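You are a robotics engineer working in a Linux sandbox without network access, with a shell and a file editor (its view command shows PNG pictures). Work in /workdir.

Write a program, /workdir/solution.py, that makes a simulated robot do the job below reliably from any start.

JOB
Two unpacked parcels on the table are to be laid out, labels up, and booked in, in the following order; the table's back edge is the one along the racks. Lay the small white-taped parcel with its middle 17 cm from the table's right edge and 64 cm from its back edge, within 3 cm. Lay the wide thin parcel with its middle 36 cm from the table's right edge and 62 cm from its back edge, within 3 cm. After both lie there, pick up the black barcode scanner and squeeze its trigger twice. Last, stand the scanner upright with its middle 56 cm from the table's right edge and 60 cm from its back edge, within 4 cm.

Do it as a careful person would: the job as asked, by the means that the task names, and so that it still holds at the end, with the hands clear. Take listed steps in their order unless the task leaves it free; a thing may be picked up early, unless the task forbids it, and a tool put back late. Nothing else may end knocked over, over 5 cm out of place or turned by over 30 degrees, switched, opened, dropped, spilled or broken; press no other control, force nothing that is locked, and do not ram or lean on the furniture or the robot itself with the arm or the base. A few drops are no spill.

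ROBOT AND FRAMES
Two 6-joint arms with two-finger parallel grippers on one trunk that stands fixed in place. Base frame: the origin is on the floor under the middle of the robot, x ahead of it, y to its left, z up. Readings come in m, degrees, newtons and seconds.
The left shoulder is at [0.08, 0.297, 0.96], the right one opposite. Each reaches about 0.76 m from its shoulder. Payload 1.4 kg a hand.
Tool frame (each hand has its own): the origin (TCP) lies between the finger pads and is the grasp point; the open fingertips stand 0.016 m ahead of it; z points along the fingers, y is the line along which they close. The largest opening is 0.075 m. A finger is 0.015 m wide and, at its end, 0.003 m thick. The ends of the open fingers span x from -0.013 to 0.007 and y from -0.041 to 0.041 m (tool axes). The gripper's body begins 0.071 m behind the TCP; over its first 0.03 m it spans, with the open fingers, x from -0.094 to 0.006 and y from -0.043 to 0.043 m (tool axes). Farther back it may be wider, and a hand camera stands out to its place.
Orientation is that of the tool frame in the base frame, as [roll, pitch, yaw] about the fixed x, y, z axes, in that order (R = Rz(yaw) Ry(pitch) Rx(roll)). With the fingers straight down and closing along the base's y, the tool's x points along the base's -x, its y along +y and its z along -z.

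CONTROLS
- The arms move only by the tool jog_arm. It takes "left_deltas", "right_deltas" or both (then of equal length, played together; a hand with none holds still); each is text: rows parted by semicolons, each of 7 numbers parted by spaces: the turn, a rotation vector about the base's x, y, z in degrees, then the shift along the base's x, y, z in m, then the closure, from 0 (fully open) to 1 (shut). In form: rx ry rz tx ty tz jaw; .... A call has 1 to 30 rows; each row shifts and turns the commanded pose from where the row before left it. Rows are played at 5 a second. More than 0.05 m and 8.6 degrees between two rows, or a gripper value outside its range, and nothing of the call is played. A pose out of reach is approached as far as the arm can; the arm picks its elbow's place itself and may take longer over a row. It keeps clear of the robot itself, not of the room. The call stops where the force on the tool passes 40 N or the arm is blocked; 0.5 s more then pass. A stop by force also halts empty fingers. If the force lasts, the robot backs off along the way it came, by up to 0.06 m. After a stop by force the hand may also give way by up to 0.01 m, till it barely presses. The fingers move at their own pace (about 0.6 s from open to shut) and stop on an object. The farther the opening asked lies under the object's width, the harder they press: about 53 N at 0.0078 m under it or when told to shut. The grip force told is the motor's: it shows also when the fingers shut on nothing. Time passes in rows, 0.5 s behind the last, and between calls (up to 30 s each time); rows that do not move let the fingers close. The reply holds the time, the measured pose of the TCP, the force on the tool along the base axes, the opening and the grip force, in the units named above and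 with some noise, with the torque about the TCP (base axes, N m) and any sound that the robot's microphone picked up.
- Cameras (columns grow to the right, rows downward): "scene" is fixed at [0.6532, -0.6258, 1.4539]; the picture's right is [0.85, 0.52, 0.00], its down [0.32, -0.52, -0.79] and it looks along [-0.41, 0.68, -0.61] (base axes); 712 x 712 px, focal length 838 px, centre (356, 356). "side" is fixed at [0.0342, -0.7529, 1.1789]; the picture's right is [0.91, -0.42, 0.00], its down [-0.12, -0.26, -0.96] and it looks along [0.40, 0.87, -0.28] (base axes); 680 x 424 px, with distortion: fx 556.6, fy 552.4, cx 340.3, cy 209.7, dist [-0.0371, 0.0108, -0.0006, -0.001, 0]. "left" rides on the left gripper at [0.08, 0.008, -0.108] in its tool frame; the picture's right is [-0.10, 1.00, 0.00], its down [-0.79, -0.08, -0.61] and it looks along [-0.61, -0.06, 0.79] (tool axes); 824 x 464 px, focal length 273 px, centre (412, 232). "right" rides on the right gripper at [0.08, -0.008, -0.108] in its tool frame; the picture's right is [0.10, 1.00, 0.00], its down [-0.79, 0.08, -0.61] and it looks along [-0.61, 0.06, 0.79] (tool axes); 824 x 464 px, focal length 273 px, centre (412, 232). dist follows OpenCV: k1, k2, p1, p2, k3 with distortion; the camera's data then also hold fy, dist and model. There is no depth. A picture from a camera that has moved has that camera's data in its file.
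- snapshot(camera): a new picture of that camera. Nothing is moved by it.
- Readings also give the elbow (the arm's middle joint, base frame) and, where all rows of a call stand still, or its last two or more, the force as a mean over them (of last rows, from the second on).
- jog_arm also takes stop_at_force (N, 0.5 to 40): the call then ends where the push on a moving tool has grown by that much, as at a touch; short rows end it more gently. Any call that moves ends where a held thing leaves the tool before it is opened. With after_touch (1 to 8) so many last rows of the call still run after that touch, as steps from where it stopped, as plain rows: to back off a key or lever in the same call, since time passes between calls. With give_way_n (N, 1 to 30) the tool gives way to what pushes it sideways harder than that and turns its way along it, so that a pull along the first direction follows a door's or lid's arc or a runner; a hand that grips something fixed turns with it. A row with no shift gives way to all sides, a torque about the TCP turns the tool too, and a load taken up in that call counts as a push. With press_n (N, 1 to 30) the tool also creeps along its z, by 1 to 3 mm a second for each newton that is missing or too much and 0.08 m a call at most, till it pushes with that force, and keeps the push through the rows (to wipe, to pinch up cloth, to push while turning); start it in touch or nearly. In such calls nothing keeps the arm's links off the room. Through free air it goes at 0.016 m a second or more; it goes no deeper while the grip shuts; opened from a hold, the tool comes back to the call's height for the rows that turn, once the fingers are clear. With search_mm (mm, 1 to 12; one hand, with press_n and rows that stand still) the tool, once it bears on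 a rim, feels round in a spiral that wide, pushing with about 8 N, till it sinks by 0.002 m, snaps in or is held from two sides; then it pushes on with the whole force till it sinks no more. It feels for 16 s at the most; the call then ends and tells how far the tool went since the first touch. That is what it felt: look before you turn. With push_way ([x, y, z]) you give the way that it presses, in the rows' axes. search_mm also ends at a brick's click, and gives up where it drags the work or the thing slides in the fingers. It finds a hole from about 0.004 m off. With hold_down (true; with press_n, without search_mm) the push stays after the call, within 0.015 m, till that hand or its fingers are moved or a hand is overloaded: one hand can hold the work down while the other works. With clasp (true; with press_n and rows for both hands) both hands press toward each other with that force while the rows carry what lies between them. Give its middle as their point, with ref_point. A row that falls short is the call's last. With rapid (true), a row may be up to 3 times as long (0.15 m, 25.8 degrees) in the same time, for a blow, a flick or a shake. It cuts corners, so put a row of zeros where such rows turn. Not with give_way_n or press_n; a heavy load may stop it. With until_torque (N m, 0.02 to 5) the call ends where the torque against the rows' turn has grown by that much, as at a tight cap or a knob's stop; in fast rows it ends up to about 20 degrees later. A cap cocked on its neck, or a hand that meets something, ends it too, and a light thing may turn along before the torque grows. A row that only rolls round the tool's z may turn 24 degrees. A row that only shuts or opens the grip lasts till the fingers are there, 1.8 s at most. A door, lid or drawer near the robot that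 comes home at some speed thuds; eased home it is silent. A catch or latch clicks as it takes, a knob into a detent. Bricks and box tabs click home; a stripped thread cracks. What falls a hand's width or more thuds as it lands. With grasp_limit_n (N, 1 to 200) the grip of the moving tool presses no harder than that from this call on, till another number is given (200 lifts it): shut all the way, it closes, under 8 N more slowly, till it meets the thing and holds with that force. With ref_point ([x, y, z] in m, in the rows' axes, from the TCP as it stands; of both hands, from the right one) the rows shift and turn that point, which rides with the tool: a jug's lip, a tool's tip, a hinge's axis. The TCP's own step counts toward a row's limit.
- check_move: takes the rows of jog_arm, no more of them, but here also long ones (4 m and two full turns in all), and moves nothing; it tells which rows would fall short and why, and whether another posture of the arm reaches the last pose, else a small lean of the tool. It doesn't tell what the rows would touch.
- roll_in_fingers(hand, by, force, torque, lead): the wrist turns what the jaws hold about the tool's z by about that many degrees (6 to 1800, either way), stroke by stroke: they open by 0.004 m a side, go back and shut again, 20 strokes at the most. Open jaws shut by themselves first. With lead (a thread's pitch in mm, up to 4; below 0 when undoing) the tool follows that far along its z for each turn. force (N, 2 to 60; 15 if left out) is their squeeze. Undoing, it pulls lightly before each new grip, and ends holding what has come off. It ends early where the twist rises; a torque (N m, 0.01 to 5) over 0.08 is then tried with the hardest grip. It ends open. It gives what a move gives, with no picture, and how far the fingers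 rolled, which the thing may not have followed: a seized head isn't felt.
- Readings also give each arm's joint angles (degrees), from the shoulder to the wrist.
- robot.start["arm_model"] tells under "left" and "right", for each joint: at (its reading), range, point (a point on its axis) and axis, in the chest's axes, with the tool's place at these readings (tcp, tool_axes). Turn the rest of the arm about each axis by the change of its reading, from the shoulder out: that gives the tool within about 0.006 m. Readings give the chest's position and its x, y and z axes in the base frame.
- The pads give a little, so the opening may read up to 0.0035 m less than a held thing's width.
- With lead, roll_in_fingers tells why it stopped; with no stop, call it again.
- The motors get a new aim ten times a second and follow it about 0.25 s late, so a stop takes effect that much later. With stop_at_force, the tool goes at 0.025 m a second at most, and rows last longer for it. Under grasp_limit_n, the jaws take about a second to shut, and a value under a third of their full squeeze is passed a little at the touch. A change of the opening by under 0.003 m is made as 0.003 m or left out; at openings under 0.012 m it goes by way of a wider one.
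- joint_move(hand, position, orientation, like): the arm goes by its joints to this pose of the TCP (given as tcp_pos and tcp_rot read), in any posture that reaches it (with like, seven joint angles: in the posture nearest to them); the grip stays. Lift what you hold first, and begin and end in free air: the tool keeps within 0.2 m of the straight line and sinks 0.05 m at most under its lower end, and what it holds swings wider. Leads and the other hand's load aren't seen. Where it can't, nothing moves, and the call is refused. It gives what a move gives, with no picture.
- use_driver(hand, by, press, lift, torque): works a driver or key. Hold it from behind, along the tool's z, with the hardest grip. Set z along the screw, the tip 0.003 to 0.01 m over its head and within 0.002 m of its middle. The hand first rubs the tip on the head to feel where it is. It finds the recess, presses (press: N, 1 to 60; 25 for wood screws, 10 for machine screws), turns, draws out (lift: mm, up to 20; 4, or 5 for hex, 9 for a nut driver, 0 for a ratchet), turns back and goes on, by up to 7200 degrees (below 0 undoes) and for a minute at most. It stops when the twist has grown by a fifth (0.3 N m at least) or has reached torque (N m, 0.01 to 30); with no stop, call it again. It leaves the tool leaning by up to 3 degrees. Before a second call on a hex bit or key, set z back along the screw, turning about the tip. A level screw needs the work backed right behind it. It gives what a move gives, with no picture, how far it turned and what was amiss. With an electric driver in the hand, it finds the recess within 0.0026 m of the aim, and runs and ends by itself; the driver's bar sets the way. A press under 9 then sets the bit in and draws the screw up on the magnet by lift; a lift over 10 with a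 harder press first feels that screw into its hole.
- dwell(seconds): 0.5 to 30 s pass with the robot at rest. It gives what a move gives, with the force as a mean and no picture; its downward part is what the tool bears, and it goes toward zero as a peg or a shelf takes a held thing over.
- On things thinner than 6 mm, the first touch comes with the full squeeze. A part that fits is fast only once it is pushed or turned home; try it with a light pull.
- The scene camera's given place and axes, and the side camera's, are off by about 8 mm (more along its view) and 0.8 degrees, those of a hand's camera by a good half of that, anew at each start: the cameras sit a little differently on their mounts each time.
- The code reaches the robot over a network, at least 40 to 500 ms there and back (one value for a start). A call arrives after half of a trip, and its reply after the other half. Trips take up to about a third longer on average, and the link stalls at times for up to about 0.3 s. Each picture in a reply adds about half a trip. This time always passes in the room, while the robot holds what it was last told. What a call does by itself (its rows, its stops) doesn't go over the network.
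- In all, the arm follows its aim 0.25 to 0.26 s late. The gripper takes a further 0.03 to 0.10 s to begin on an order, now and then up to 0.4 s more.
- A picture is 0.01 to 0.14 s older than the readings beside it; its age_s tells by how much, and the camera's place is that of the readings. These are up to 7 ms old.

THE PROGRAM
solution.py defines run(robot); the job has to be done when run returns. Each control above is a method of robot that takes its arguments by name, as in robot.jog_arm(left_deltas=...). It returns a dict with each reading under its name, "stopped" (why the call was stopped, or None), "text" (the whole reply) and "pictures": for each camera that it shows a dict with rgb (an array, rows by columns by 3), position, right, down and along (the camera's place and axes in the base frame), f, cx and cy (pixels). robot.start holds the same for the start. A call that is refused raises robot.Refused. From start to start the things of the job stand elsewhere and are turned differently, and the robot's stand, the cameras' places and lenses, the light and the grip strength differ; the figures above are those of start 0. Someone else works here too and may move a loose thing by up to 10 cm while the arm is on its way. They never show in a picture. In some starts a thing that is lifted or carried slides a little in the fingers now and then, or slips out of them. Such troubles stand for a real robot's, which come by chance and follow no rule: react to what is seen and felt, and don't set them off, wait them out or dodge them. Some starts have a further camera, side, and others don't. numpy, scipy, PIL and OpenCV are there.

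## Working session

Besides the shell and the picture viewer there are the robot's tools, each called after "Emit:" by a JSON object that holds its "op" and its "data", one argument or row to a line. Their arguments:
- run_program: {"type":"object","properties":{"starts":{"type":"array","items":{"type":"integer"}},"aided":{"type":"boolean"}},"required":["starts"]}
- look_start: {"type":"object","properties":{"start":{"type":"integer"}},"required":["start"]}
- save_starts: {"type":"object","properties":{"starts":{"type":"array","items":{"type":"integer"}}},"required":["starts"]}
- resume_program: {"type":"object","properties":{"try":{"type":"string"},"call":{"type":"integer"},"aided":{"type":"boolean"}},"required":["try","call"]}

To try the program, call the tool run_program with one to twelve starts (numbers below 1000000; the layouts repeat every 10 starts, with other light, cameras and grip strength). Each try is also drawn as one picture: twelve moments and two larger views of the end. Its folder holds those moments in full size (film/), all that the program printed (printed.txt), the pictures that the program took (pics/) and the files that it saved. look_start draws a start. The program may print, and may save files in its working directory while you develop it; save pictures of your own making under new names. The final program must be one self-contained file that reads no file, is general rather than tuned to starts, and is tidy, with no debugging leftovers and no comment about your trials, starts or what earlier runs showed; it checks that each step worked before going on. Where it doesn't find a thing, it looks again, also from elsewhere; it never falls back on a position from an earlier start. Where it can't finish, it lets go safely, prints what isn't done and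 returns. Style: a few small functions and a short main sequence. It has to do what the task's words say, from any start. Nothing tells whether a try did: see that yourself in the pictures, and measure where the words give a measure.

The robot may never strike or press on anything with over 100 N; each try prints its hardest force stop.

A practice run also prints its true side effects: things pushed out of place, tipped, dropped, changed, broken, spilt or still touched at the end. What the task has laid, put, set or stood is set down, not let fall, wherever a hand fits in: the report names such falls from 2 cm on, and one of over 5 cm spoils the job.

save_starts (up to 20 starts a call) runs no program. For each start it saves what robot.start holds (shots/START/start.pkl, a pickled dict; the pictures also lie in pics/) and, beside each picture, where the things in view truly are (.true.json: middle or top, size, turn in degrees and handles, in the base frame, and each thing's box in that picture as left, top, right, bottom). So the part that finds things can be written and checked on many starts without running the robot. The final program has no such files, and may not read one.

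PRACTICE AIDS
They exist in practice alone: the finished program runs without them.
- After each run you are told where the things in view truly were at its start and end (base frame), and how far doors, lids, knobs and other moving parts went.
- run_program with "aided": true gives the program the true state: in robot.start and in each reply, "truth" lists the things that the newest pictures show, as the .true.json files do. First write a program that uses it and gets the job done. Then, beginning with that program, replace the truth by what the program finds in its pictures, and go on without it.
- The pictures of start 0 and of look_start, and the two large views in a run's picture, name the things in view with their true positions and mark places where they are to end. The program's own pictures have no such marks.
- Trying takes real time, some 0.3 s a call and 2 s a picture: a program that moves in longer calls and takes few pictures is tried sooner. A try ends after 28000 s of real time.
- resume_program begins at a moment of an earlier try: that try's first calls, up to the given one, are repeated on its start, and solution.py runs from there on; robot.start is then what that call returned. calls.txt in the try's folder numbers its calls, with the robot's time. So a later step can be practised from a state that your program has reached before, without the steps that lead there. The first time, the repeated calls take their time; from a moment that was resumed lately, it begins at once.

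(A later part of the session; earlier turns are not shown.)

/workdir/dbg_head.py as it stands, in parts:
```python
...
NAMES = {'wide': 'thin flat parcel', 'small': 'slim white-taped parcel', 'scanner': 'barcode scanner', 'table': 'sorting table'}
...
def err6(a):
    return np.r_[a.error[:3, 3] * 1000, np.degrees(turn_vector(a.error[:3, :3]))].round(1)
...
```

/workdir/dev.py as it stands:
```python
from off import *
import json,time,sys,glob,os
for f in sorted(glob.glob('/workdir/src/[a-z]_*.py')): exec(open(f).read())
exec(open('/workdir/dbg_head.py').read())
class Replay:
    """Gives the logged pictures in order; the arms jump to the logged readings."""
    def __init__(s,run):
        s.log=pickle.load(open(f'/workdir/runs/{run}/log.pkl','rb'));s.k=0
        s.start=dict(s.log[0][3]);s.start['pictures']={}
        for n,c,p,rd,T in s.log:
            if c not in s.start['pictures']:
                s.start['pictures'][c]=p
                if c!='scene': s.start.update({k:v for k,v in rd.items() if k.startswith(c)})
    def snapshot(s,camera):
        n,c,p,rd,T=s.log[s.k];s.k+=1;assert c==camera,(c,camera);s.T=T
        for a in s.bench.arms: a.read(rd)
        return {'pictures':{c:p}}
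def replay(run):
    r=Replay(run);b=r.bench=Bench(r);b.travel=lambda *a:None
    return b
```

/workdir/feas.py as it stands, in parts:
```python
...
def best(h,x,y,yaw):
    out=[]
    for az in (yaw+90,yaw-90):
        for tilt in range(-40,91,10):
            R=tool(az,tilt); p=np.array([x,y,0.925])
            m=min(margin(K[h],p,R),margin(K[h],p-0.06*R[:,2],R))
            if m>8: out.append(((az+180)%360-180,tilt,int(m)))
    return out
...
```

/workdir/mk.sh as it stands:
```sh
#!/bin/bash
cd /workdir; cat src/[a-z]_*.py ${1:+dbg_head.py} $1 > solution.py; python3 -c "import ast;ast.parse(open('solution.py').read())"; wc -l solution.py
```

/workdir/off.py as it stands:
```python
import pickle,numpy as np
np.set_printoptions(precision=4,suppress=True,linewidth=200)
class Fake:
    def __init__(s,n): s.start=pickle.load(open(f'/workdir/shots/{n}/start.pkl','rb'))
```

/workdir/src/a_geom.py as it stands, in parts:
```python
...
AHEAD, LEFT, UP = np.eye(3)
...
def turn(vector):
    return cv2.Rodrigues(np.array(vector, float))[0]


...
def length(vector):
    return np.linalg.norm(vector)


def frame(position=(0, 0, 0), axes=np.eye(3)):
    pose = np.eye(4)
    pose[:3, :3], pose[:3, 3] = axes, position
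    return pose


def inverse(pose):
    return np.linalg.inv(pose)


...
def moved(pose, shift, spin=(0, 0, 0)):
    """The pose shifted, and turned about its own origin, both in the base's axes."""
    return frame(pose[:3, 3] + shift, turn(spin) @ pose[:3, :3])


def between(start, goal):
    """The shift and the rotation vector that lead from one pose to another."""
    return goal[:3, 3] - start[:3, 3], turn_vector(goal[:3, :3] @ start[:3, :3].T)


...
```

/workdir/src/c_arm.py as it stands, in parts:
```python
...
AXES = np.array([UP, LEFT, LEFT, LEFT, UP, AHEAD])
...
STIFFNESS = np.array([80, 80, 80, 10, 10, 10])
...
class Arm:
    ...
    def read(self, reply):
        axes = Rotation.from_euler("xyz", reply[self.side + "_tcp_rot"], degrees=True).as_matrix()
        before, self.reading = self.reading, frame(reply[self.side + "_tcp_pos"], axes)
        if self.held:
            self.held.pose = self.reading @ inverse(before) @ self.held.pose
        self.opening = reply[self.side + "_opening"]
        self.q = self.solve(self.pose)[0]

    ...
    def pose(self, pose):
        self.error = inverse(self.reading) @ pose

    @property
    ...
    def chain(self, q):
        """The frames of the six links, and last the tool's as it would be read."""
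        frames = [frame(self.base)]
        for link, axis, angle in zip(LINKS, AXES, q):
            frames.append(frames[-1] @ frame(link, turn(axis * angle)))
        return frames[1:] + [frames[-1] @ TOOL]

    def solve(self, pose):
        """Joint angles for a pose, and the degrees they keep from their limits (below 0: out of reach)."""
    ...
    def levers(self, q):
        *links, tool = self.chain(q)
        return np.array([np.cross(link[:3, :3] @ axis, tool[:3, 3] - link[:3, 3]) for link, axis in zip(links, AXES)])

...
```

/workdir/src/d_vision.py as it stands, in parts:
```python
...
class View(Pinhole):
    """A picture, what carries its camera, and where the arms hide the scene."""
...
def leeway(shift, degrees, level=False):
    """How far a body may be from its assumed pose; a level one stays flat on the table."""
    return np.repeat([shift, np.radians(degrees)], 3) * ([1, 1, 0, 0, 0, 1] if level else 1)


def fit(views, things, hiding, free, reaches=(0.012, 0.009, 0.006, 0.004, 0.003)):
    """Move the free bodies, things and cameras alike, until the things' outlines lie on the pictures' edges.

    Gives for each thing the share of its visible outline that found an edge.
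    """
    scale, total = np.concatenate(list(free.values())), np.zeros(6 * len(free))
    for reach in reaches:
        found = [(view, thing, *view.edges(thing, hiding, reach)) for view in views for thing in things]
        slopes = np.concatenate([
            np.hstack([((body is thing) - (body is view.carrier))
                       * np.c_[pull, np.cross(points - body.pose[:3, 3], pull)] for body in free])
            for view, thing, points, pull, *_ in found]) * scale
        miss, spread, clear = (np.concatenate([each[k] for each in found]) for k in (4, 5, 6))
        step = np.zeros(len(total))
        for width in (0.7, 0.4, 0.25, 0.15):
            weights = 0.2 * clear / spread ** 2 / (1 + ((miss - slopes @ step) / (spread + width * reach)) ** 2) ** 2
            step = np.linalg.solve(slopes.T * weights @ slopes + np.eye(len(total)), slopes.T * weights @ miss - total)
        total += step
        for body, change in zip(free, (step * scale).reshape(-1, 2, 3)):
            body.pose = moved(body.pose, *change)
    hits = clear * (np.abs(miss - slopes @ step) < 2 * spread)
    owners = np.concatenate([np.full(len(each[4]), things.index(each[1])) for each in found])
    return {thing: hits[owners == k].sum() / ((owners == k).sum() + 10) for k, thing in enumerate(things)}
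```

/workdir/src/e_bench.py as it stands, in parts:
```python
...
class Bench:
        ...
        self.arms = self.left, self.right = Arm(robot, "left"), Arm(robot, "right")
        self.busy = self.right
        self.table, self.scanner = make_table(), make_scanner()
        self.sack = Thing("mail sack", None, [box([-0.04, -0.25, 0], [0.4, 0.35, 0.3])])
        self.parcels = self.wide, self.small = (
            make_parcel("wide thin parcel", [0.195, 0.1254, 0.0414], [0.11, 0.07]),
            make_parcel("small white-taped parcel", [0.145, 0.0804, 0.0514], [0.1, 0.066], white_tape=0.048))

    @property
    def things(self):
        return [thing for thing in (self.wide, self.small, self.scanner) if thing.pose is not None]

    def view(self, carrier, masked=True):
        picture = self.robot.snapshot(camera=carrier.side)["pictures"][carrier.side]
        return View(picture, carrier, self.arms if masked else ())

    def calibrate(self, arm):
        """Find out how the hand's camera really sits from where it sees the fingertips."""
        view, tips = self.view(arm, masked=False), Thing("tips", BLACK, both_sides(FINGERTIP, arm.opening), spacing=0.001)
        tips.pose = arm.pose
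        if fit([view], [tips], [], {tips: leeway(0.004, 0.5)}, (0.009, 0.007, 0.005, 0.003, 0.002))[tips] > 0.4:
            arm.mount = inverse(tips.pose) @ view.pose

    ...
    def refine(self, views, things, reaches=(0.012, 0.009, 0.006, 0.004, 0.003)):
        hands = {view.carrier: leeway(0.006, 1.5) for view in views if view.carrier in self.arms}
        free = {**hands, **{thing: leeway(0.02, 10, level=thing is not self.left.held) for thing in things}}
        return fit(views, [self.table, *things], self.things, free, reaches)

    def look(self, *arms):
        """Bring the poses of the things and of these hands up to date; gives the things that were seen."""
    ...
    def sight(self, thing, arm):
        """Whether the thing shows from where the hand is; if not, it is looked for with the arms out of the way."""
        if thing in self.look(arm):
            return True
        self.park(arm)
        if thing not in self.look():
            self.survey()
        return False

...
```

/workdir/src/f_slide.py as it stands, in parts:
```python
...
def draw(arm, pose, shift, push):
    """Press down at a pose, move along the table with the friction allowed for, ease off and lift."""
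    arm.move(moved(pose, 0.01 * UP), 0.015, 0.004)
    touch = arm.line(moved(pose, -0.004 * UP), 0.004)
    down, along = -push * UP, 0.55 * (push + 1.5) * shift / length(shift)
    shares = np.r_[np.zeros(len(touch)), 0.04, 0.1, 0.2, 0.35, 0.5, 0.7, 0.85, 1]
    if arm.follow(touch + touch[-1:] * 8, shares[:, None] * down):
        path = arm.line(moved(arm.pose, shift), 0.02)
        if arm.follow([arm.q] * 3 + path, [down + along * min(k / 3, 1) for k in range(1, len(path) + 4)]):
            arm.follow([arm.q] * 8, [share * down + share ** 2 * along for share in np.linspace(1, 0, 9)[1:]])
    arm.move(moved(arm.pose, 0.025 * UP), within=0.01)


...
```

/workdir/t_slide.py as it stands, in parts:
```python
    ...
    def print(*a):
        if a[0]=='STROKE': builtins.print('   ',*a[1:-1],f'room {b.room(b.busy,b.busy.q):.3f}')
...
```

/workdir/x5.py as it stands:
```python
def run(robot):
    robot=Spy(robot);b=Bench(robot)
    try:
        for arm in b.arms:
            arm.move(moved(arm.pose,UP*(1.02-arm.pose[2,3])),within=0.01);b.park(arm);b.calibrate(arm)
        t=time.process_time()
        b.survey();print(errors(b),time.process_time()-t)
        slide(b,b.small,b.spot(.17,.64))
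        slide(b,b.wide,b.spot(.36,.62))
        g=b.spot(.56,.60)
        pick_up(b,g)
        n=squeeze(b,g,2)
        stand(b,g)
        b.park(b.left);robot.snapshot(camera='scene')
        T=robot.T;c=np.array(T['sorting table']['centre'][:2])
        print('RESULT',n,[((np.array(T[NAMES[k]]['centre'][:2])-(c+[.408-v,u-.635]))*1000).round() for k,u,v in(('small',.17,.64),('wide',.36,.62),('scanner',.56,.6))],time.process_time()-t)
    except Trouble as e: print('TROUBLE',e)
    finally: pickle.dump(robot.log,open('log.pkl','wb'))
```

```bash
cd /workdir && python3 - <<'E'
p='src/f_slide.py';s=open(p).read()
s=s.replace('''    down, along = -push * UP, 0.55 * (push + 1.5) * shift / length(shift)
''','''    levers, way = arm.levers(arm.q), shift / length(shift)
    push = min(push, 0.082 / length(levers.T @ (levers @ (0.65 * way - UP) / STIFFNESS)))
    down, along = -push * UP, 0.55 * (push + 1.5) * way
    print('   push', round(push, 1))
''')
open(p,'w').write(s)

p='src/c_arm.py';s=open(p).read()
s=s.replace('''        before, self.reading = self.reading, frame(reply[self.side + "_tcp_pos"], axes)
        if self.held:
            self.held.pose = self.reading @ inverse(before) @ self.held.pose
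''','''        self.update(frame(reply[self.side + "_tcp_pos"], axes), self.error)
''')
s=s.replace('''    @property
    def pose(self):
        return self.reading @ self.error
''','''    def update(self, reading, error):
        if self.held:
            self.held.pose = reading @ error @ inverse(self.pose) @ self.held.pose
        self.reading, self.error = reading, error

    @property
    def pose(self):
        return self.reading @ self.error
''')
s=s.replace('''        self.error = inverse(self.reading) @ pose
''','''        self.update(self.reading, inverse(self.reading) @ pose)
''')
open(p,'w').write(s)

p='src/d_vision.py';s=open(p).read()
s=s.replace('''np.hstack([((body is thing) - (body is view.carrier))''','''np.hstack([((thing in (body, getattr(body, "held", None))) - (body is view.carrier))''')
open(p,'w').write(s)

p='src/e_bench.py';s=open(p).read()
s=s.replace('''        free = {**hands, **{thing: leeway(0.02, 10, level=thing is not self.left.held) for thing in things}}
        return fit(views, [self.table, *things], self.things, free, reaches)''','''        free = {thing: leeway(0.002, 3) if thing is self.left.held else leeway(0.02, 10, level=True) for thing in things}
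        return fit(views, [self.table, *things], self.things, {**free, **hands}, reaches)''')
s=s.replace('''        if thing in self.look(arm):
            return True''','''        if thing in self.look(*(each for each in self.arms if each is arm or each.held)):
            return True''')
open(p,'w').write(s)
E
./mk.sh x5.py
```

```text
984 solution.py
```

Emit:
{"op": "run_program", "data": {
  "starts": [3,5,6,9],
  "aided": true
}}

```text
start 3: the program ran to its end; ended at 220 s after 107 calls; force stops 0; side effects: handset is still touched; picture: runs/017_start3/film.png
truly, at the start (base frame, m): slim white-taped parcel middle [0.548, -0.072, 0.777], turned 0.0 degrees; sorting table middle [0.774, 0.22, 0.375], turned -90.0 degrees; thin flat parcel middle [0.46, 0.068, 0.772], turned 0.0 degrees; barcode scanner middle [0.555, 0.222, 0.846], turned -178.0 degrees; barcode scanner trigger middle [0.554, 0.255, 0.875], turned to -0.0 degrees (shut 0.0, open 12.0)
truly, at the end (base frame, m): slim white-taped parcel middle [0.543, -0.245, 0.777], turned -2.0 degrees; sorting table middle [0.774, 0.22, 0.375], turned -90.0 degrees; thin flat parcel middle [0.555, -0.046, 0.772], turned 1.0 degrees; barcode scanner middle [0.525, 0.209, 0.906], turned 136.0 degrees; barcode scanner trigger middle [0.549, 0.234, 0.934], turned to -0.0 degrees (shut 0.0, open 12.0); woven sack middle [0.886, 0.252, 1.113]
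truly, parts that move: barcode scanner trigger turns from 0 (shut) to 12 (open) degrees: -0 at the start, -0 to -0 on the way, -0 at the end
TROUBLE the hands cannot meet at the scanner

start 5: the program ran to its end; ended at 337 s after 142 calls; force stops 0; side effects: handset is still touched; handset was dragged, not carried; picture: runs/017_start5/film.png
truly, at the start (base frame, m): slim white-taped parcel middle [0.456, -0.145, 0.777], turned 0.0 degrees; sorting table middle [0.774, 0.17, 0.375], turned -90.0 degrees; thin flat parcel middle [0.556, 0.11, 0.772], turned 0.0 degrees; barcode scanner middle [0.518, 0.32, 0.846], turned -171.0 degrees; barcode scanner trigger middle [0.513, 0.353, 0.875], turned to -0.0 degrees (shut 0.0, open 12.0)
truly, at the end (base frame, m): slim white-taped parcel middle [0.553, -0.288, 0.777], turned -34.0 degrees; sorting table middle [0.774, 0.17, 0.375], turned -90.0 degrees; thin flat parcel middle [0.566, -0.086, 0.772], turned 0.0 degrees; barcode scanner middle [0.491, 0.322, 0.855], turned 141.0 degrees; barcode scanner trigger middle [0.513, 0.353, 0.877], turned to -0.0 degrees (shut 0.0, open 12.0); woven sack middle [0.886, 0.202, 1.113]
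truly, parts that move: barcode scanner trigger turns from 0 (shut) to 12 (open) degrees: -0 at the start, -0 to -0 on the way, -0 at the end
TROUBLE the left hand is held up on its way

start 6: the program ran to its end; ended at 156 s after 81 calls; force stops 0; side effects: handset was dragged, not carried; picture: runs/017_start6/film.png
truly, at the start (base frame, m): slim white-taped parcel middle [0.514, -0.131, 0.777], turned 0.0 degrees; sorting table middle [0.674, 0.22, 0.375], turned -90.0 degrees; thin flat parcel middle [0.486, 0.039, 0.772], turned 0.0 degrees; barcode scanner middle [0.488, 0.39, 0.846], turned 20.0 degrees; barcode scanner trigger middle [0.499, 0.358, 0.875], turned to -0.0 degrees (shut 0.0, open 12.0)
truly, at the end (base frame, m): slim white-taped parcel middle [0.445, -0.242, 0.777], turned -1.0 degrees; sorting table middle [0.674, 0.22, 0.375], turned -90.0 degrees; thin flat parcel middle [0.467, -0.047, 0.772], turned 0.0 degrees; barcode scanner middle [0.454, 0.391, 0.846], turned 69.0 degrees; barcode scanner trigger middle [0.485, 0.379, 0.875], turned to -0.0 degrees (shut 0.0, open 12.0)
truly, parts that move: barcode scanner trigger turns from 0 (shut) to 12 (open) degrees: -0 at the start, -0 to -0 on the way, -0 at the end
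TROUBLE the left arm finds no free way

start 9: the program ran to its end; ended at 240 s after 118 calls; force stops 0; side effects: handset is still touched; picture: runs/017_start9/film.png
truly, at the start (base frame, m): slim white-taped parcel middle [0.369, -0.039, 0.777], turned 0.0 degrees; sorting table middle [0.674, 0.22, 0.375], turned -90.0 degrees; thin flat parcel middle [0.362, 0.089, 0.772], turned 0.0 degrees; barcode scanner middle [0.448, 0.437, 0.846], turned 18.0 degrees; barcode scanner trigger middle [0.458, 0.405, 0.875], turned to -0.0 degrees (shut 0.0, open 12.0)
truly, at the end (base frame, m): slim white-taped parcel middle [0.45, -0.239, 0.777], turned -1.0 degrees; sorting table middle [0.674, 0.22, 0.375], turned -90.0 degrees; thin flat parcel middle [0.476, -0.051, 0.772], turned 3.0 degrees; barcode scanner middle [0.327, 0.141, 0.905], turned 118.0 degrees; barcode scanner trigger middle [0.355, 0.158, 0.935], turned to -0.0 degrees (shut 0.0, open 12.0)
truly, parts that move: barcode scanner trigger turns from 0 (shut) to 12 (open) degrees: -0 at the start, -0 to -0 on the way, -0 at the end
TROUBLE the right hand cannot reach the trigger
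```

```bash
cd /workdir && for n in 3 5 6 9; do echo "== $n"; cut -c1-210 runs/017_start$n/full.txt | sed -E 's/\| table.*//' | awk '/near|SWING|swung|GRASP|LIFTED|MEET|opening|TROUBLE/{f=1} f' | sed -E 's/wide \[.*\| scanner/sc/'; done
```

```text
== 3
   near left 0.08 [ 0.0004 -0.0021 -0.1535] [ 3.1 -0.7  7.5  3.7 -0.5  5.6] sc [ 1 -4] 0.1 
   look  0.70 0.50 0.71 [0.88 0.94 0.89 0.9 ]
   near left 0.03 [-0.0016  0.0011 -0.0799] [ 2.4  0.9  7.   3.8 -0.6  5.6] sc [ 1 -4] 0.3 
   look  0.68 0.46 0.69 [0.82 0.94 0.89 0.93]
   near left 0 [-0.0016  0.0004 -0.0285] [ 1.2  0.9  7.2  4.  -0.9  5.7] sc [ 1 -4] 0.2 
SWING [-0.0799 -0.0029  0.    ] [-25.  44.   7.  10.  17.  59.] [ 1.2  0.9  7.2  4.  -0.9  5.7] sc [ 1 -4] 0.2 
   push 5
   look  0.70 0.51 0.71 [0.85 0.93 0.9  0.91]
   swung -46.213812077996735 [-0.0297 -0.0132  0.    ] sc [ 1 -4] -0.1 
   look  0.70 0.51 0.69 [0.73 0.92 0.89 0.95]
   near left 0.045 [ 0.0075  0.0041 -0.0938] [ 9.   3.6  2.7 -1.2  2.8  6.4] sc [ 1 -4] 0.3 
   look  0.70 0.51 0.66 [0.68 0.94 0.89 0.9 ]
   near left 0 [ 0.0004  0.0001 -0.0438] [ 8.4  2.8  2.7 -0.7  3.1  6.4] sc [ 1 -5] 0.4 
GRASP [-17.  34. -14.  48.  35. -62.] [ 8.4  2.8  2.7 -0.7  3.1  6.4] sc [ 1 -5] 0.4 
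   opening 0.0656
   look  0.70 0.52 [0.74 0.92 0.9  0.91]
LIFTED [0.0192 0.0001 0.172 ] sc [ 1 -2] 0.7 
TROUBLE the hands cannot meet at the scanner
== 5
   near left 0.08 [-0.0054 -0.0147 -0.1444] [20.   5.9 24.8 -2.6 10.4  3.3] sc [-6  5] -0.2 
   look  0.69 0.58 0.63 [0.65 0.93 0.9  0.93]
   near left 0.03 [-0.0012 -0.0121 -0.0982] [15.9 -7.5  7.1  5.1  2.  -1.2] sc [-6  5] 0.0 
   look  0.69 0.58 0.52 [0.65 0.93 0.9  0.91]
   near left 0 [-0.0016  0.0004 -0.0278] [15.3 -6.8 10.4  5.8  2.2  0. ] sc [-6  4] 0.2 
SWING [-0.0791 -0.0122  0.    ] [-15.  35.  25.  -2.  16.  62.] [15.3 -6.8 10.4  5.8  2.2  0. ] sc [-6  4] 0.2 
   push 5
   look  0.69 0.58 0.67 [0.6  0.93 0.9  0.91]
   swung -46.95213283966217 [-0.0295 -0.0206  0.    ] sc [-5  4] 0.8 
   look  0.69 0.58 0.51 [0.58 0.93 0.9  0.76]
   near left 0.045 [-0.02    0.03   -0.0853] [-2.9 28.5 18.5 11.8  4.6  5.8] sc [-5  4] -0.4 
   look  0.69 0.58 0.59 [0.51 0.93 0.9  0.65]
   near left 0 [ 0.0002 -0.0042 -0.0519] [-2.9 24.4 10.  10.8  4.4  7.6] sc [-5  4] 0.6 
TROUBLE the left hand is held up on its way
== 6
   near left 0.08 [ 0.0132 -0.     -0.1568] [11.  -1.8  4.4 -1.6  1.6 -0.6] sc [ 6 -6] -0.7 
   look  0.67 0.62 0.68 [0.73 0.94 0.82 0.9 ]
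   near left 0.03 [-0.      0.0001 -0.0797] [12.2 -2.6  4.1 -1.8  1.7 -0.6] sc [ 6 -6] -0.9 
   look  0.67 0.62 0.68 [0.65 0.94 0.83 0.89]
   near left 0 [-0.0014 -0.0021 -0.0295] [ 9.8 -2.9  5.3 -1.9  1.1 -1. ] sc [ 6 -6] -0.8 
SWING [-0.0755 -0.0265 -0.    ] [ 26.  28.  37.  -7.  -4. -81.] [ 9.8 -2.9  5.3 -1.9  1.1 -1. ] sc [ 6 -6] -0.8 
   push 5
   look  0.67 0.62 0.60 [0.65 0.94 0.83 0.91]
   swung 49.72963482387625 [-0.0343  0.0025  0.    ] sc [ 6 -5] 0.1 
TROUBLE the left arm finds no free way
== 9
   near left 0.08 [-0.0095  0.0228 -0.1644] [ 9.9 19.7 -5.5 -1.4  1.2 -0.8] sc [-20   0] 0.8 
   look  0.69 0.41 0.59 [0.84 0.92 0.8  0.78]
   near left 0.03 [-0.0023 -0.     -0.0823] [ 7.1 20.2 -6.9 -1.7  0.7 -1. ] sc [-20  -1] 0.6 
   look  0.69 0.42 0.60 [0.81 0.92 0.8  0.81]
   near left 0 [-0.002  -0.0019 -0.0295] [ 6.2 19.9 -6.7 -1.9  0.4 -1. ] sc [-20   0] 0.7 
SWING [-0.0759 -0.0253 -0.    ] [ 39.  29.  34.  -2. -15. -62.] [ 6.2 19.9 -6.7 -1.9  0.4 -1. ] sc [-20   0] 0.7 
   push 5
   look  0.69 0.41 0.61 [0.8  0.92 0.8  0.8 ]
   swung 42.06543904649145 [-0.0361 -0.0054  0.    ] sc [-20  -2] 1.5 
   look  0.53 0.49>0.57 0.39 [0.61 0.68 0.47 0.82]
   near left 0.045 [ 0.0022 -0.0342 -0.0895] [ 13.3 -17.5  -3.9  -1.3   0.7  -3.7] sc [-20  -1] 4.1 
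   look  0.74 0.64 0.60 [0.77 0.95 0.77 0.87]
   near left 0 [-0.0001  0.0036 -0.0484] [ 14.1 -15.   -6.5   0.9   1.4  -1.3] sc [-20  -1] 2.0 
GRASP [ 27.  11.  19.  35. -31.  51.] [ 14.1 -15.   -6.5   0.9   1.4  -1.3] sc [-20  -1] 2.0 
   opening 0.0656
   look  0.74 0.66 [0.83 0.95 0.73 0.83]
LIFTED [0.017  0.0001 0.1701] sc [-20   2] 1.5 
   look  0.70 0.41 [0.67 0.75 0.8  0.76]
MEET [0.0192 0.     0.1678] sc [-15  16] 0.3 
TROUBLE the right hand cannot reach the trigger
```

View /workdir/runs/017_start5/film.png

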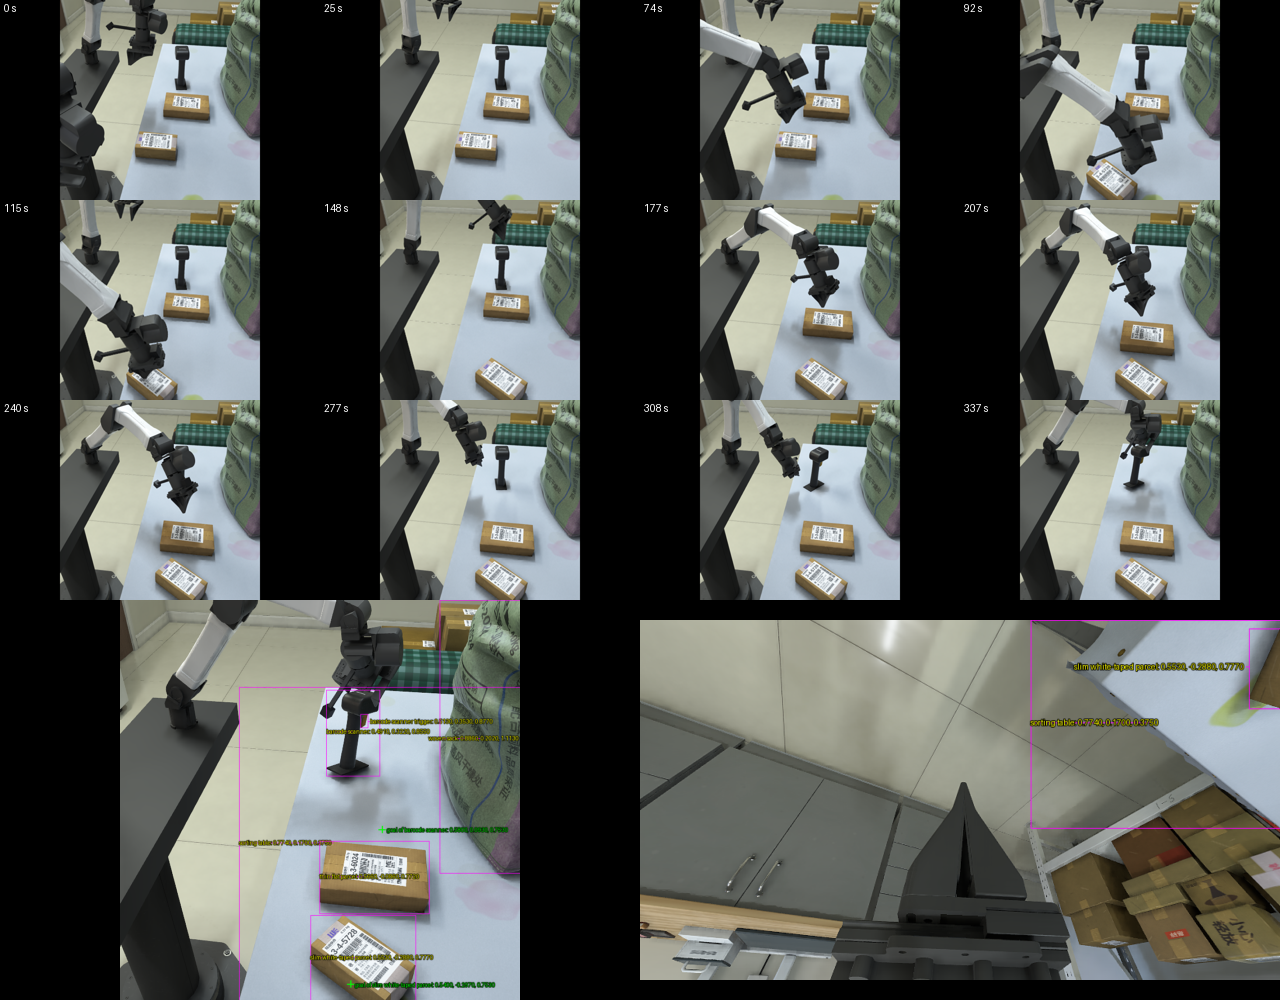

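```bash
cd /workdir && cut -c1-200 runs/017_start9/full.txt | head -16; python3 - <<'E'
import pickle
L=pickle.load(open('/workdir/runs/017_start9/log.pkl','rb'))
print(len(L),[(l[0],l[1][0]) for l in L]);print(L[-1][4]['barcode scanner']);print(L[-1][4]['sorting table']);print(L[-1][4]['thin flat parcel']);print({k:v for k,v in L[-1][3].items() if k.startswith('left')})
E
```

```text
SURVEY 0.93 0.66 [0.88 0.96 0.91 0.86]
wide [-14  -1] 0.9 | small [-13  -1] 1.0 | scanner [-20   0] 0.5 | table [-16   6] 1.0 21.989294093999998
   look  0.73 0.72 0.49 [0.39 0.91 0.9  0.73]
STROKE small right [ 0.058  -0.1491] [ 50.  12.  23.  32.  -0. -51.] [ 5.  17.2 -2.6 -0.6 -1.4  4. ]
   push 8
   look  0.54 0.67 0.00 [0.45 0.88 0.9 ]
   moved [ 0.0631 -0.1412] wide [-14  -1] 1.4 | small [-10  -1] 1.2 | scanner [-20  -1] 0.1 | table [-16   6] 1.0
   look  0.67 0.62 0.47 [0.74 0.91 0.92 0.86]
STROKE small right [ 0.0163 -0.0653] [20. 14. 20. 37. -1. -0.] [12.1  4.4 -3.7 -1.6 -0.7  3.6]
   push 8
   look  0.71 0.51 0.14 [0.68 0.87 0.87]
   moved [ 0.0213 -0.0573] wide [-14  -1] 1.3 | small [-9  0] 1.4 | scanner [-23  -1] 0.5 | table [-16   6] 1.0
   look  0.74 0.41 0.47 [0.76 0.93 0.8  0.7 ]
STROKE wide  right [ 0.0957 -0.1282] [ 57.  38. -14.  45.  -5.   6.] [15.5  9.6 -0.7 -0.7 -0.3  3.9]
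   push 8
   look  0.74 0.42 0.47 [0.88 0.95 0.78 0.9 ]
37 [(5, 'l'), (10, 'r'), (15, 's'), (20, 'l'), (21, 'r'), (27, 's'), (28, 'r'), (35, 's'), (36, 'r'), (39, 's'), (40, 'r'), (47, 's'), (48, 'r'), (51, 's'), (52, 'r'), (60, 's'), (61, 'r'), (64, 's'), (65, 'r'), (73, 's'), (74, 'r'), (81, 's'), (82, 'l'), (84, 's'), (85, 'l'), (87, 's'), (88, 'l'), (96, 's'), (97, 'l'), (102, 's'), (103, 'l'), (105, 's'), (106, 'l'), (111, 's'), (112, 'l'), (117, 's'), (118, 'l')]
{'name': 'barcode scanner', 'centre': [0.327, 0.141, 0.905], 'size': [0.066, 0.115, 0.193], 'yaw': 118.0, 'tilt': 4, 'foot_top_z': [0.805, 1.005], 'handles': [[0.326, 0.139, 0.884]]}
{'name': 'sorting table', 'centre': [0.674, 0.22, 0.375], 'size': [1.27, 0.818, 0.75], 'yaw': -90.0, 'tilt': 0, 'foot_top_z': [0.0, 0.75]}
{'name': 'thin flat parcel', 'centre': [0.476, -0.051, 0.772], 'size': [0.2, 0.13, 0.045], 'yaw': 3.0, 'tilt': 0, 'foot_top_z': [0.75, 0.795]}
{'left_tcp_pos': [0.34, 0.1475, 0.9847], 'left_tcp_rot': [-170.8, 39.7, -144.3], 'left_contact_force': [1.1, -2.3, 0.7], 'left_mean force': [1.8, -2.75, -0.3], 'left_wrist_torque': [0.06, -0.05, -0.01], 'left_opening': 0.0656, 'left_grasp_force': 49.7, 'left_joint angles': [39.8, -6.7, 0.0, 113.7, 50.6, 124.8, 65.2], 'left_elbow': [0.052, 0.307, 1.2218]}
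```

```bash
cd /workdir && cat > t_true.py <<'E'
from dev import *
def set_truth(b,T):
    for k,nm in NAMES.items():
        o=T[nm];th=getattr(b,k);yaw=o['yaw']-(90 if k in('scanner','table') else 0)
        if k=='table': yaw=0
        R=turn(UP*np.radians(yaw));th.pose=frame([*o['centre'][:2],.75],R)@frame(-th.middle*[1,1,0])
def true_poses(run):
    r=Replay(run);b=r.bench=Bench(r);out=[]
    for a in b.arms: b.calibrate(a)
    prev={a:[np.eye(4)] for a in b.arms}
    for n,c,p,rd,T in r.log[2:]:
        if c=='scene': continue
        a=b.left if c=='left' else b.right
        for x in b.arms: x.error=np.eye(4);x.read(rd)
        set_truth(b,T);things=[b.wide,b.small]+([b.scanner] if T['barcode scanner']['centre'][2]<.848 else [])
        v=View(p,a,[a]);best=None
        rng=np.random.default_rng(0)
        starts=[prev[a][-1],np.eye(4)]+[prev[a][-1]@frame(rng.normal(0,.006,3),turn(rng.normal(0,.04,3))) for _ in range(4)]
        for e in starts:
            a.error=e;sh=fit([v],[b.table,*things],things,{a:leeway(.02,5)},(.025,.02,.014,.009,.006,.004,.003))
            sc=sum(sh.values())
            if best is None or sc>best[0]: best=(sc,a.error.copy(),np.round(list(sh.values()),2))
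        a.error=best[1];prev[a].append(a.error);e6=err6(a);a.error=np.eye(4);q=a.solve(a.reading)[0]
        out.append(dict(n=n,side=c,q=q,reading=a.reading.copy(),error=best[1],shares=best[2]))
        dq=np.degrees(a.solve(a.reading@best[1])[0]-q)
        builtins.print(n,c[0],np.degrees(q).round().astype(int),e6,'dq',dq.round(1),best[2],flush=True)
    pickle.dump(out,open(f'runs/{run}/true.pkl','wb'))
for run in sys.argv[1:]: builtins.print(run);true_poses(run)
E
(python3 t_true.py 017_start5 016_start0 017_start6 > /tmp/a.txt &  python3 t_true.py 017_start9 017_start3 016_start7 > /tmp/b.txt; wait); head -32 /tmp/a.txt | cut -c1-160; head -22 /tmp/b.txt | cut -c1-160
```

```text
017_start5
19 l [-11   2   3  78   0  -2] [ 3.1  7.4  3.   0.7  4.9 -1.4] dq [ 2.1  3.7 -2.8  3.9 -1.1  0.7] [0.89 0.89 0.67 0.8 ]
20 r [11  3  2 78 -1  3] [ 1.2 -0.6  1.  -0.9  0.2  2.5] dq [-1.  -0.2  0.5 -0.2  1.1  1.5] [0.75 0.89 0.84 0.76]
27 r [27 20 11 38 -6 10] [ 3.6 -1.7  2.5 -0.5  0.2  2.5] dq [-0.7 -0.3  1.3 -0.9  0.8  1.8] [0.77 0.9  0.87 0.8 ]
35 r [  4  30  -4  42   3 -10] [ 3.3 -2.1  1.7 -0.9  0.2  2.4] dq [-0.9  0.1  0.4 -0.1  1.3  1.5] [0.63 0.9  0.67 0.55]
39 r [ 0 11 22 34 -1 -3] [ 0.8  0.7  0.6 -1.   0.6  2.3] dq [-0.6  0.4 -0.4  0.6  1.2  1.7] [0.48 0.9  0.81 0.  ]
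48 r [ 2 29 -2 41 -2 -1] [ 1.7 -1.9  1.4 -0.8  0.7  2.6] dq [-0.9  0.5 -0.4  0.6  1.2  1.8] [0.44 0.85 0.86 0.  ]
56 l [-18  30   3  23  -4   8] [13.1  8.7  9.6  1.3  5.2 -1.7] dq [ 1.6  4.3 -5.1  6.3 -1.4  0.1] [0.28 0.88 0.74 0.  ]
66 l [-36  51 -33  39   7  -6] [13.1 18.8 12.6  0.1  6.4 -0.6] dq [  2.4   6.8 -10.8  10.2  -1.9   0.9] [0.18 0.91 0.65 0.  ]
70 l [-30  34  -1  14  -3   3] [19.  14.4 11.3  0.5  5.5 -1.6] dq [ 2.1  4.1 -4.4  6.  -1.6  0.3] [0.38 0.87 0.58 0.  ]
80 l [-40  49 -27  26   5  -3] [19.5 19.1 12.1  0.   5.5 -0.8] dq [ 2.3  4.1 -5.1  6.4 -1.8  0.6] [0.54 0.89 0.62 0.  ]
84 l [-37  47 -24  25   0   0] [20.2 15.4 11.4  0.5  5.5 -1. ] dq [ 2.   4.3 -5.3  6.5 -1.7  0.6] [0.52 0.9  0.58 0.  ]
94 l [-39  49 -29  26   2  -1] [22.3 16.8 11.2  0.   5.6 -1.1] dq [ 2.   3.9 -4.6  6.2 -1.4  0.3] [0.56 0.91 0.61 0.  ]
98 l [-37  47 -25  24   0   1] [21.4 16.2 10.6  0.2  5.5 -1.4] dq [ 2.   4.  -4.8  6.3 -1.4  0.2] [0.54 0.91 0.58 0.  ]
110 l [-40  50 -29  26   2  -1] [22.1 18.6 11.2 -0.   5.5 -1.1] dq [ 2.2  3.9 -4.6  6.2 -1.5  0.4] [0.55 0.91 0.61 0.  ]
115 l [-24   4  30  28  15  56] [ 14.1 -13.3   9.4   1.7   1.2  -0.2] dq [ 1.3  0.1  3.  -1.2 -0.5  0.4] [0.36 0.   0.   0.67]
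118 l [-15  14  28  19   5  59] [10.7 -4.5  9.7  5.2  1.9 -0.6] dq [ 1.8  3.7 -4.1  5.7 -1.8  0.6] [0.44 0.   0.   0.83]
121 l [-17  29  26   3  16  63] [ 9.8 -3.6 12.7  5.8  1.9  0.4] dq [ 2.   3.8 -6.   8.  -1.9  0.5] [0.41 0.   0.   0.82]
131 l [-26   8  45   8  21  53] [11.8  1.7 12.9  6.6  3.3  1.2] dq [ 3.5  4.8 -6.4  8.2 -2.7  1.9] [0.43 0.   0.   0.82]
137 l [-13  21 -14  70  40 -63] [ 6.1 14.5 19.7  7.9 -2.3  8.4] dq [  2.5 -10.2  18.7 -20.2  -3.5  17.6] [0.52 0.   0.   0.43]
141 l [-14  33 -21  71  43 -72] [  3.9   8.9 -11.5  -1.    0.8   0.5] dq [-1.  -0.8 -0.6  3.9 -0.4 -2. ] [0.53 0.   0.   0.53]
016_start0
18 l [-11   3   2  78   0  -3] [ 1.3 -0.7 -1.4 -1.  -3.8  2.1] dq [-1.1 -3.7  3.4 -3.4  1.3  1.1] [0.94 0.92 0.58 0.91]
19 r [11  2  3 78 -1  3] [ 0.6 -2.1  1.6  1.7 -1.3  1.1] dq [ 0.4 -1.3  1.6 -1.5 -1.8  1.4] [0.7  0.92 0.76 0.9 ]
27 r [ 40  49 -33  55   4 -57] [-0.  -0.8  1.4  0.8  1.5  0.9] dq [ 0.5  0.8 -1.1  0.4 -1.9  1.4] [0.27 0.88 0.84 0.  ]
37 r [ 24  20  12  40  12 -73] [ 1.6  0.7 -1.2  1.1  1.1  1.1] dq [ 0.3 -0.7  1.  -1.1 -1.5  1.5] [0.39 0.14 0.89 0.  ]
41 r [25 24  5 37  0  2] [ 0.9  0.9  0.2  1.9 -1.2  1. ] dq [ 0.9 -1.   1.9 -2.  -2.3  1.8] [0.64 0.9  0.88 0.71]
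50 r [16 17 14 38  3 -6] [ 1.3  1.8  0.7  1.9 -0.8  0.8] dq [ 1.  -1.   1.7 -1.7 -2.1  1.8] [0.71 0.9  0.85 0.69]
54 r [ 47  47 -25  44   0  92] [ 2.6  0.7  2.4 -1.3 -2.6  0.7] dq [ 1.2 -1.   2.4 -2.6 -3.2  1.7] [0.33 0.93 0.54 0.79]
63 r [29 33 -3 40  8 74] [ 2.8  0.3  5.1 -0.4 -3.   0.5] dq [ 1.5 -0.8  2.1 -2.6 -3.3  2. ] [0.37 0.92 0.84 0.  ]
71 l [ -9 -10  26  42  10 -19] [-1.  -0.  -8.8  0.3 -3.7  1.6] dq [-1.2 -3.8  2.6 -2.3  1.6  1.2] [0.74 0.9  0.31 0.92]
74 l [ -8  -3  28  32  11 -18] [-0.3 -1.4 -9.3  0.5 -3.6  1.8] dq [-1.3 -3.9  3.3 -2.8  1.3  1.5] [0.7  0.86 0.   0.91]
017_start9
20 l [-11   2   2  78   0  -2] [ 2.9  2.8  1.8 -0.4  2.1  0.8] dq [ 0.2  1.3 -0.7  1.6  0.3  1. ] [0.94 0.92 0.72 0.93]
21 r [11  2  2 78  0  2] [ 0.7  0.2  0.5 -1.4 -0.7  5. ] dq [-1.5 -1.   1.1 -1.   1.6  3.5] [0.76 0.93 0.8  0.85]
28 r [ 50  12  23  32   0 -51] [ 8.5  0.4  0.4 -2.4 -2.1  5.6] dq [-3.1 -0.2  0.1  0.6  4.4  2.7] [0.22 0.82 0.8  0.  ]
36 r [ 21   9  26  36  10 -78] [ 4.4  5.4 -1.6  0.6 -1.8  5. ] dq [-1.7 -1.2  1.6 -1.   2.2  3.6] [0.34 0.   0.88 0.  ]
40 r [20 14 20 37 -1  0] [ 3.4  2.2 -0.2 -1.1 -0.7  4.7] dq [-0.8 -1.2  2.  -1.5  1.3  4. ] [0.64 0.88 0.87 0.84]
48 r [11 13 20 35  0 -8] [ 2.3  1.6 -1.  -1.1 -1.   4.8] dq [-1.  -1.2  1.6 -1.3  1.5  3.9] [0.68 0.86 0.85 0.68]
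52 r [ 57  38 -14  45  -5   6] [ 6.2  0.1  3.2 -0.4 -0.2  4.8] dq [-0.5 -1.2  3.2 -2.3  0.5  4.3] [0.74 0.86 0.   0.  ]
61 r [ 36  32  -6  42   3 -14] [ 4.7  2.9  0.7 -0.7 -0.8  4.5] dq [-0.5 -1.3  2.8 -2.1  1.1  4. ] [0.81 0.94 0.   0.89]
65 r [ 28  42 -20  47   0  -6] [ 3.9  1.2 -0.1 -0.7 -0.7  4.7] dq [-0.6 -1.6  3.1 -2.2  1.   4.1] [0.86 0.83 0.57 0.79]
74 r [31 35 -8 43 -1 -2] [ 4.7 -0.9  0.7 -0.7 -0.7  4.9] dq [-0.9 -1.4  2.9 -2.1  1.   4. ] [0.92 0.91 0.66 0.79]
82 l [ 51  -3  37  31 -18 -51] [10.3  1.7  4.7 -1.4  1.8  0. ] dq [-1.5  0.9 -0.   1.   0.1 -0.7] [0.67 0.   0.   0.87]
85 l [ 43  12  37  13 -16 -59] [ 8.5  2.4  3.8 -1.9  1.1 -0.4] dq [-1.3  0.9 -0.7  1.8  0.6 -1. ] [0.72 0.   0.   0.79]
88 l [ 40  23  35   4 -15 -61] [ 8.1  2.3  4.  -2.   0.9 -0.4] dq [-1.3  0.8 -0.9  2.   0.7 -0.9] [0.67 0.   0.   0.86]
97 l [ 49   1  53  11 -20 -53] [10.4  0.5  4.2 -1.7  1.5  0.2] dq [-2.1  1.  -0.5  1.3  0.7 -1. ] [0.72 0.   0.   0.8 ]
103 l [ 34   0  15  57 -35  59] [ 1.7 -3.9  4.7  1.5  1.2 -0.6] dq [-0.8  1.1 -0.5  1.2  0.5 -0.2] [0.69 0.93 0.48 0.86]
106 l [ 32   8  13  47 -33  57] [ 1.4 -3.2  3.5  1.6  1.4 -0.5] dq [-0.6  1.4 -1.4  2.1  0.5  0.1] [0.65 0.92 0.41 0.77]
112 l [ 27   9   8  48 -31  51] [ 4.4 -1.2  4.4  1.4  1.5 -0.6] dq [-0.2  1.7 -1.3  1.9  0.3  0.5] [0.51 0.92 0.44]
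118 l [-40  -7  24  51  35 -65] [ 4.3  5.9  7.2 -1.8  0.5  2.7] dq [0.4 1.3 0.4 0.3 0.2 1.8] [0.65 0.88 0.  ]
017_start3
20 l [-10   2   2  77   0  -2] [3.3 2.8 1.9 2.7 2.  4.7] dq [ 1.3  1.1 -0.5  1.5 -2.8  6.1] [0.88 0.92 0.63 0.92]
21 r [11  2  2 78  0  3] [ 0.8 -4.3  3.1 -0.1  2.4 -0.9] dq [-0.8  2.  -1.2  1.6  0.3 -1.7] [0.76 0.91 0.84 0.77]
```

```bash
cd /workdir && cat > t_kal.py <<'E'
from dev import *
b=Bench(Fake(0))
def jac(a,q):
    *links,tool=a.chain(q);ax=np.array([l[:3,:3]@x for l,x in zip(links,AXES)])
    return np.r_[a.levers(q).T,ax.T]
def evaluate(sq,sw,nq,npos,nrot,keep,W):
    E=[]
    for run in ('017_start5','016_start0','017_start6','017_start9','017_start3','016_start7'):
        D=pickle.load(open(f'runs/{run}/true.pkl','rb'))
        for a in b.arms:
            th=np.zeros(9);P=np.diag(np.r_[[np.radians(sq)]*6,[sw]*3]**2);err=np.eye(4);last=None
            def model(q): return moved(a.chain(q+th[:6])[-1],th[6:])
            for d in D:
                if d['side']!=a.side or (run=='017_start5' and d['n'] in(66,115,137,141)): continue
                true=W@d['reading']@d['error'];pred=model(d['q'])@err
                s,w=between(pred@a.mount,true@a.mount);s2,_=between(pred,true)
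                if last is not None and np.abs(d['q']-last).max()>.5: E.append((length(s2)*1000,np.degrees(length(w))))
                last=d['q']
                J=np.c_[jac(a,d['q']),np.eye(6)[:,:3]];P=P+np.diag(np.r_[[np.radians(nq)]*6,[0]*3]**2)
                K=P@J.T@np.linalg.inv(J@P@J.T+np.diag(leeway(npos,nrot)**2))
                th=th+K@np.r_[between(model(d['q']),true)];P=P-K@J@P
                err=inverse(model(d['q']))@true if keep else np.eye(4)
    E=np.array(E);return len(E),E.mean(0).round(1),E.max(0).round(1)
for W in (np.eye(4),frame([-.015,-.008,0],turn(UP*.015))):
    print('tool const',evaluate(1e-6,1e-6,0,.003,.7,1,W))
    print('joint exact',evaluate(3,1e-6,3,.0001,.01,1,W))
    for nq in (0,.2,.4):
      for keep in (0,1):
        print('kalman',nq,keep,evaluate(2.5,.01,nq,.003,.7,keep,W))
E
python3 t_kal.py
```

```text
tool const (38, array([6.4, 2. ]), array([25.8,  6.3]))
joint exact (38, array([5.3, 1. ]), array([18.1,  2.6]))
kalman 0 0 (38, array([4.4, 0.9]), array([10.9,  2.8]))
kalman 0 1 (38, array([4.4, 0.9]), array([12.1,  2.6]))
kalman 0.2 0 (38, array([4.4, 0.9]), array([11.3,  2.8]))
kalman 0.2 1 (38, array([4.5, 0.9]), array([12.3,  2.6]))
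kalman 0.4 0 (38, array([4.5, 0.9]), array([11.9,  2.8]))
kalman 0.4 1 (38, array([4.5, 0.9]), array([12.6,  2.6]))
tool const (38, array([14.9,  1.9]), array([36.7,  6.5]))
joint exact (38, array([9.2, 1. ]), array([27.8,  2.8]))
kalman 0 0 (38, array([5.1, 0.8]), array([15.2,  3. ]))
kalman 0 1 (38, array([5.1, 0.9]), array([14.8,  2.7]))
kalman 0.2 0 (38, array([5.2, 0.8]), array([15.2,  3. ]))
kalman 0.2 1 (38, array([5.2, 0.9]), array([14.8,  2.7]))
kalman 0.4 0 (38, array([5.3, 0.9]), array([15.3,  3. ]))
kalman 0.4 1 (38, array([5.3, 0.9]), array([14.8,  2.7]))
```

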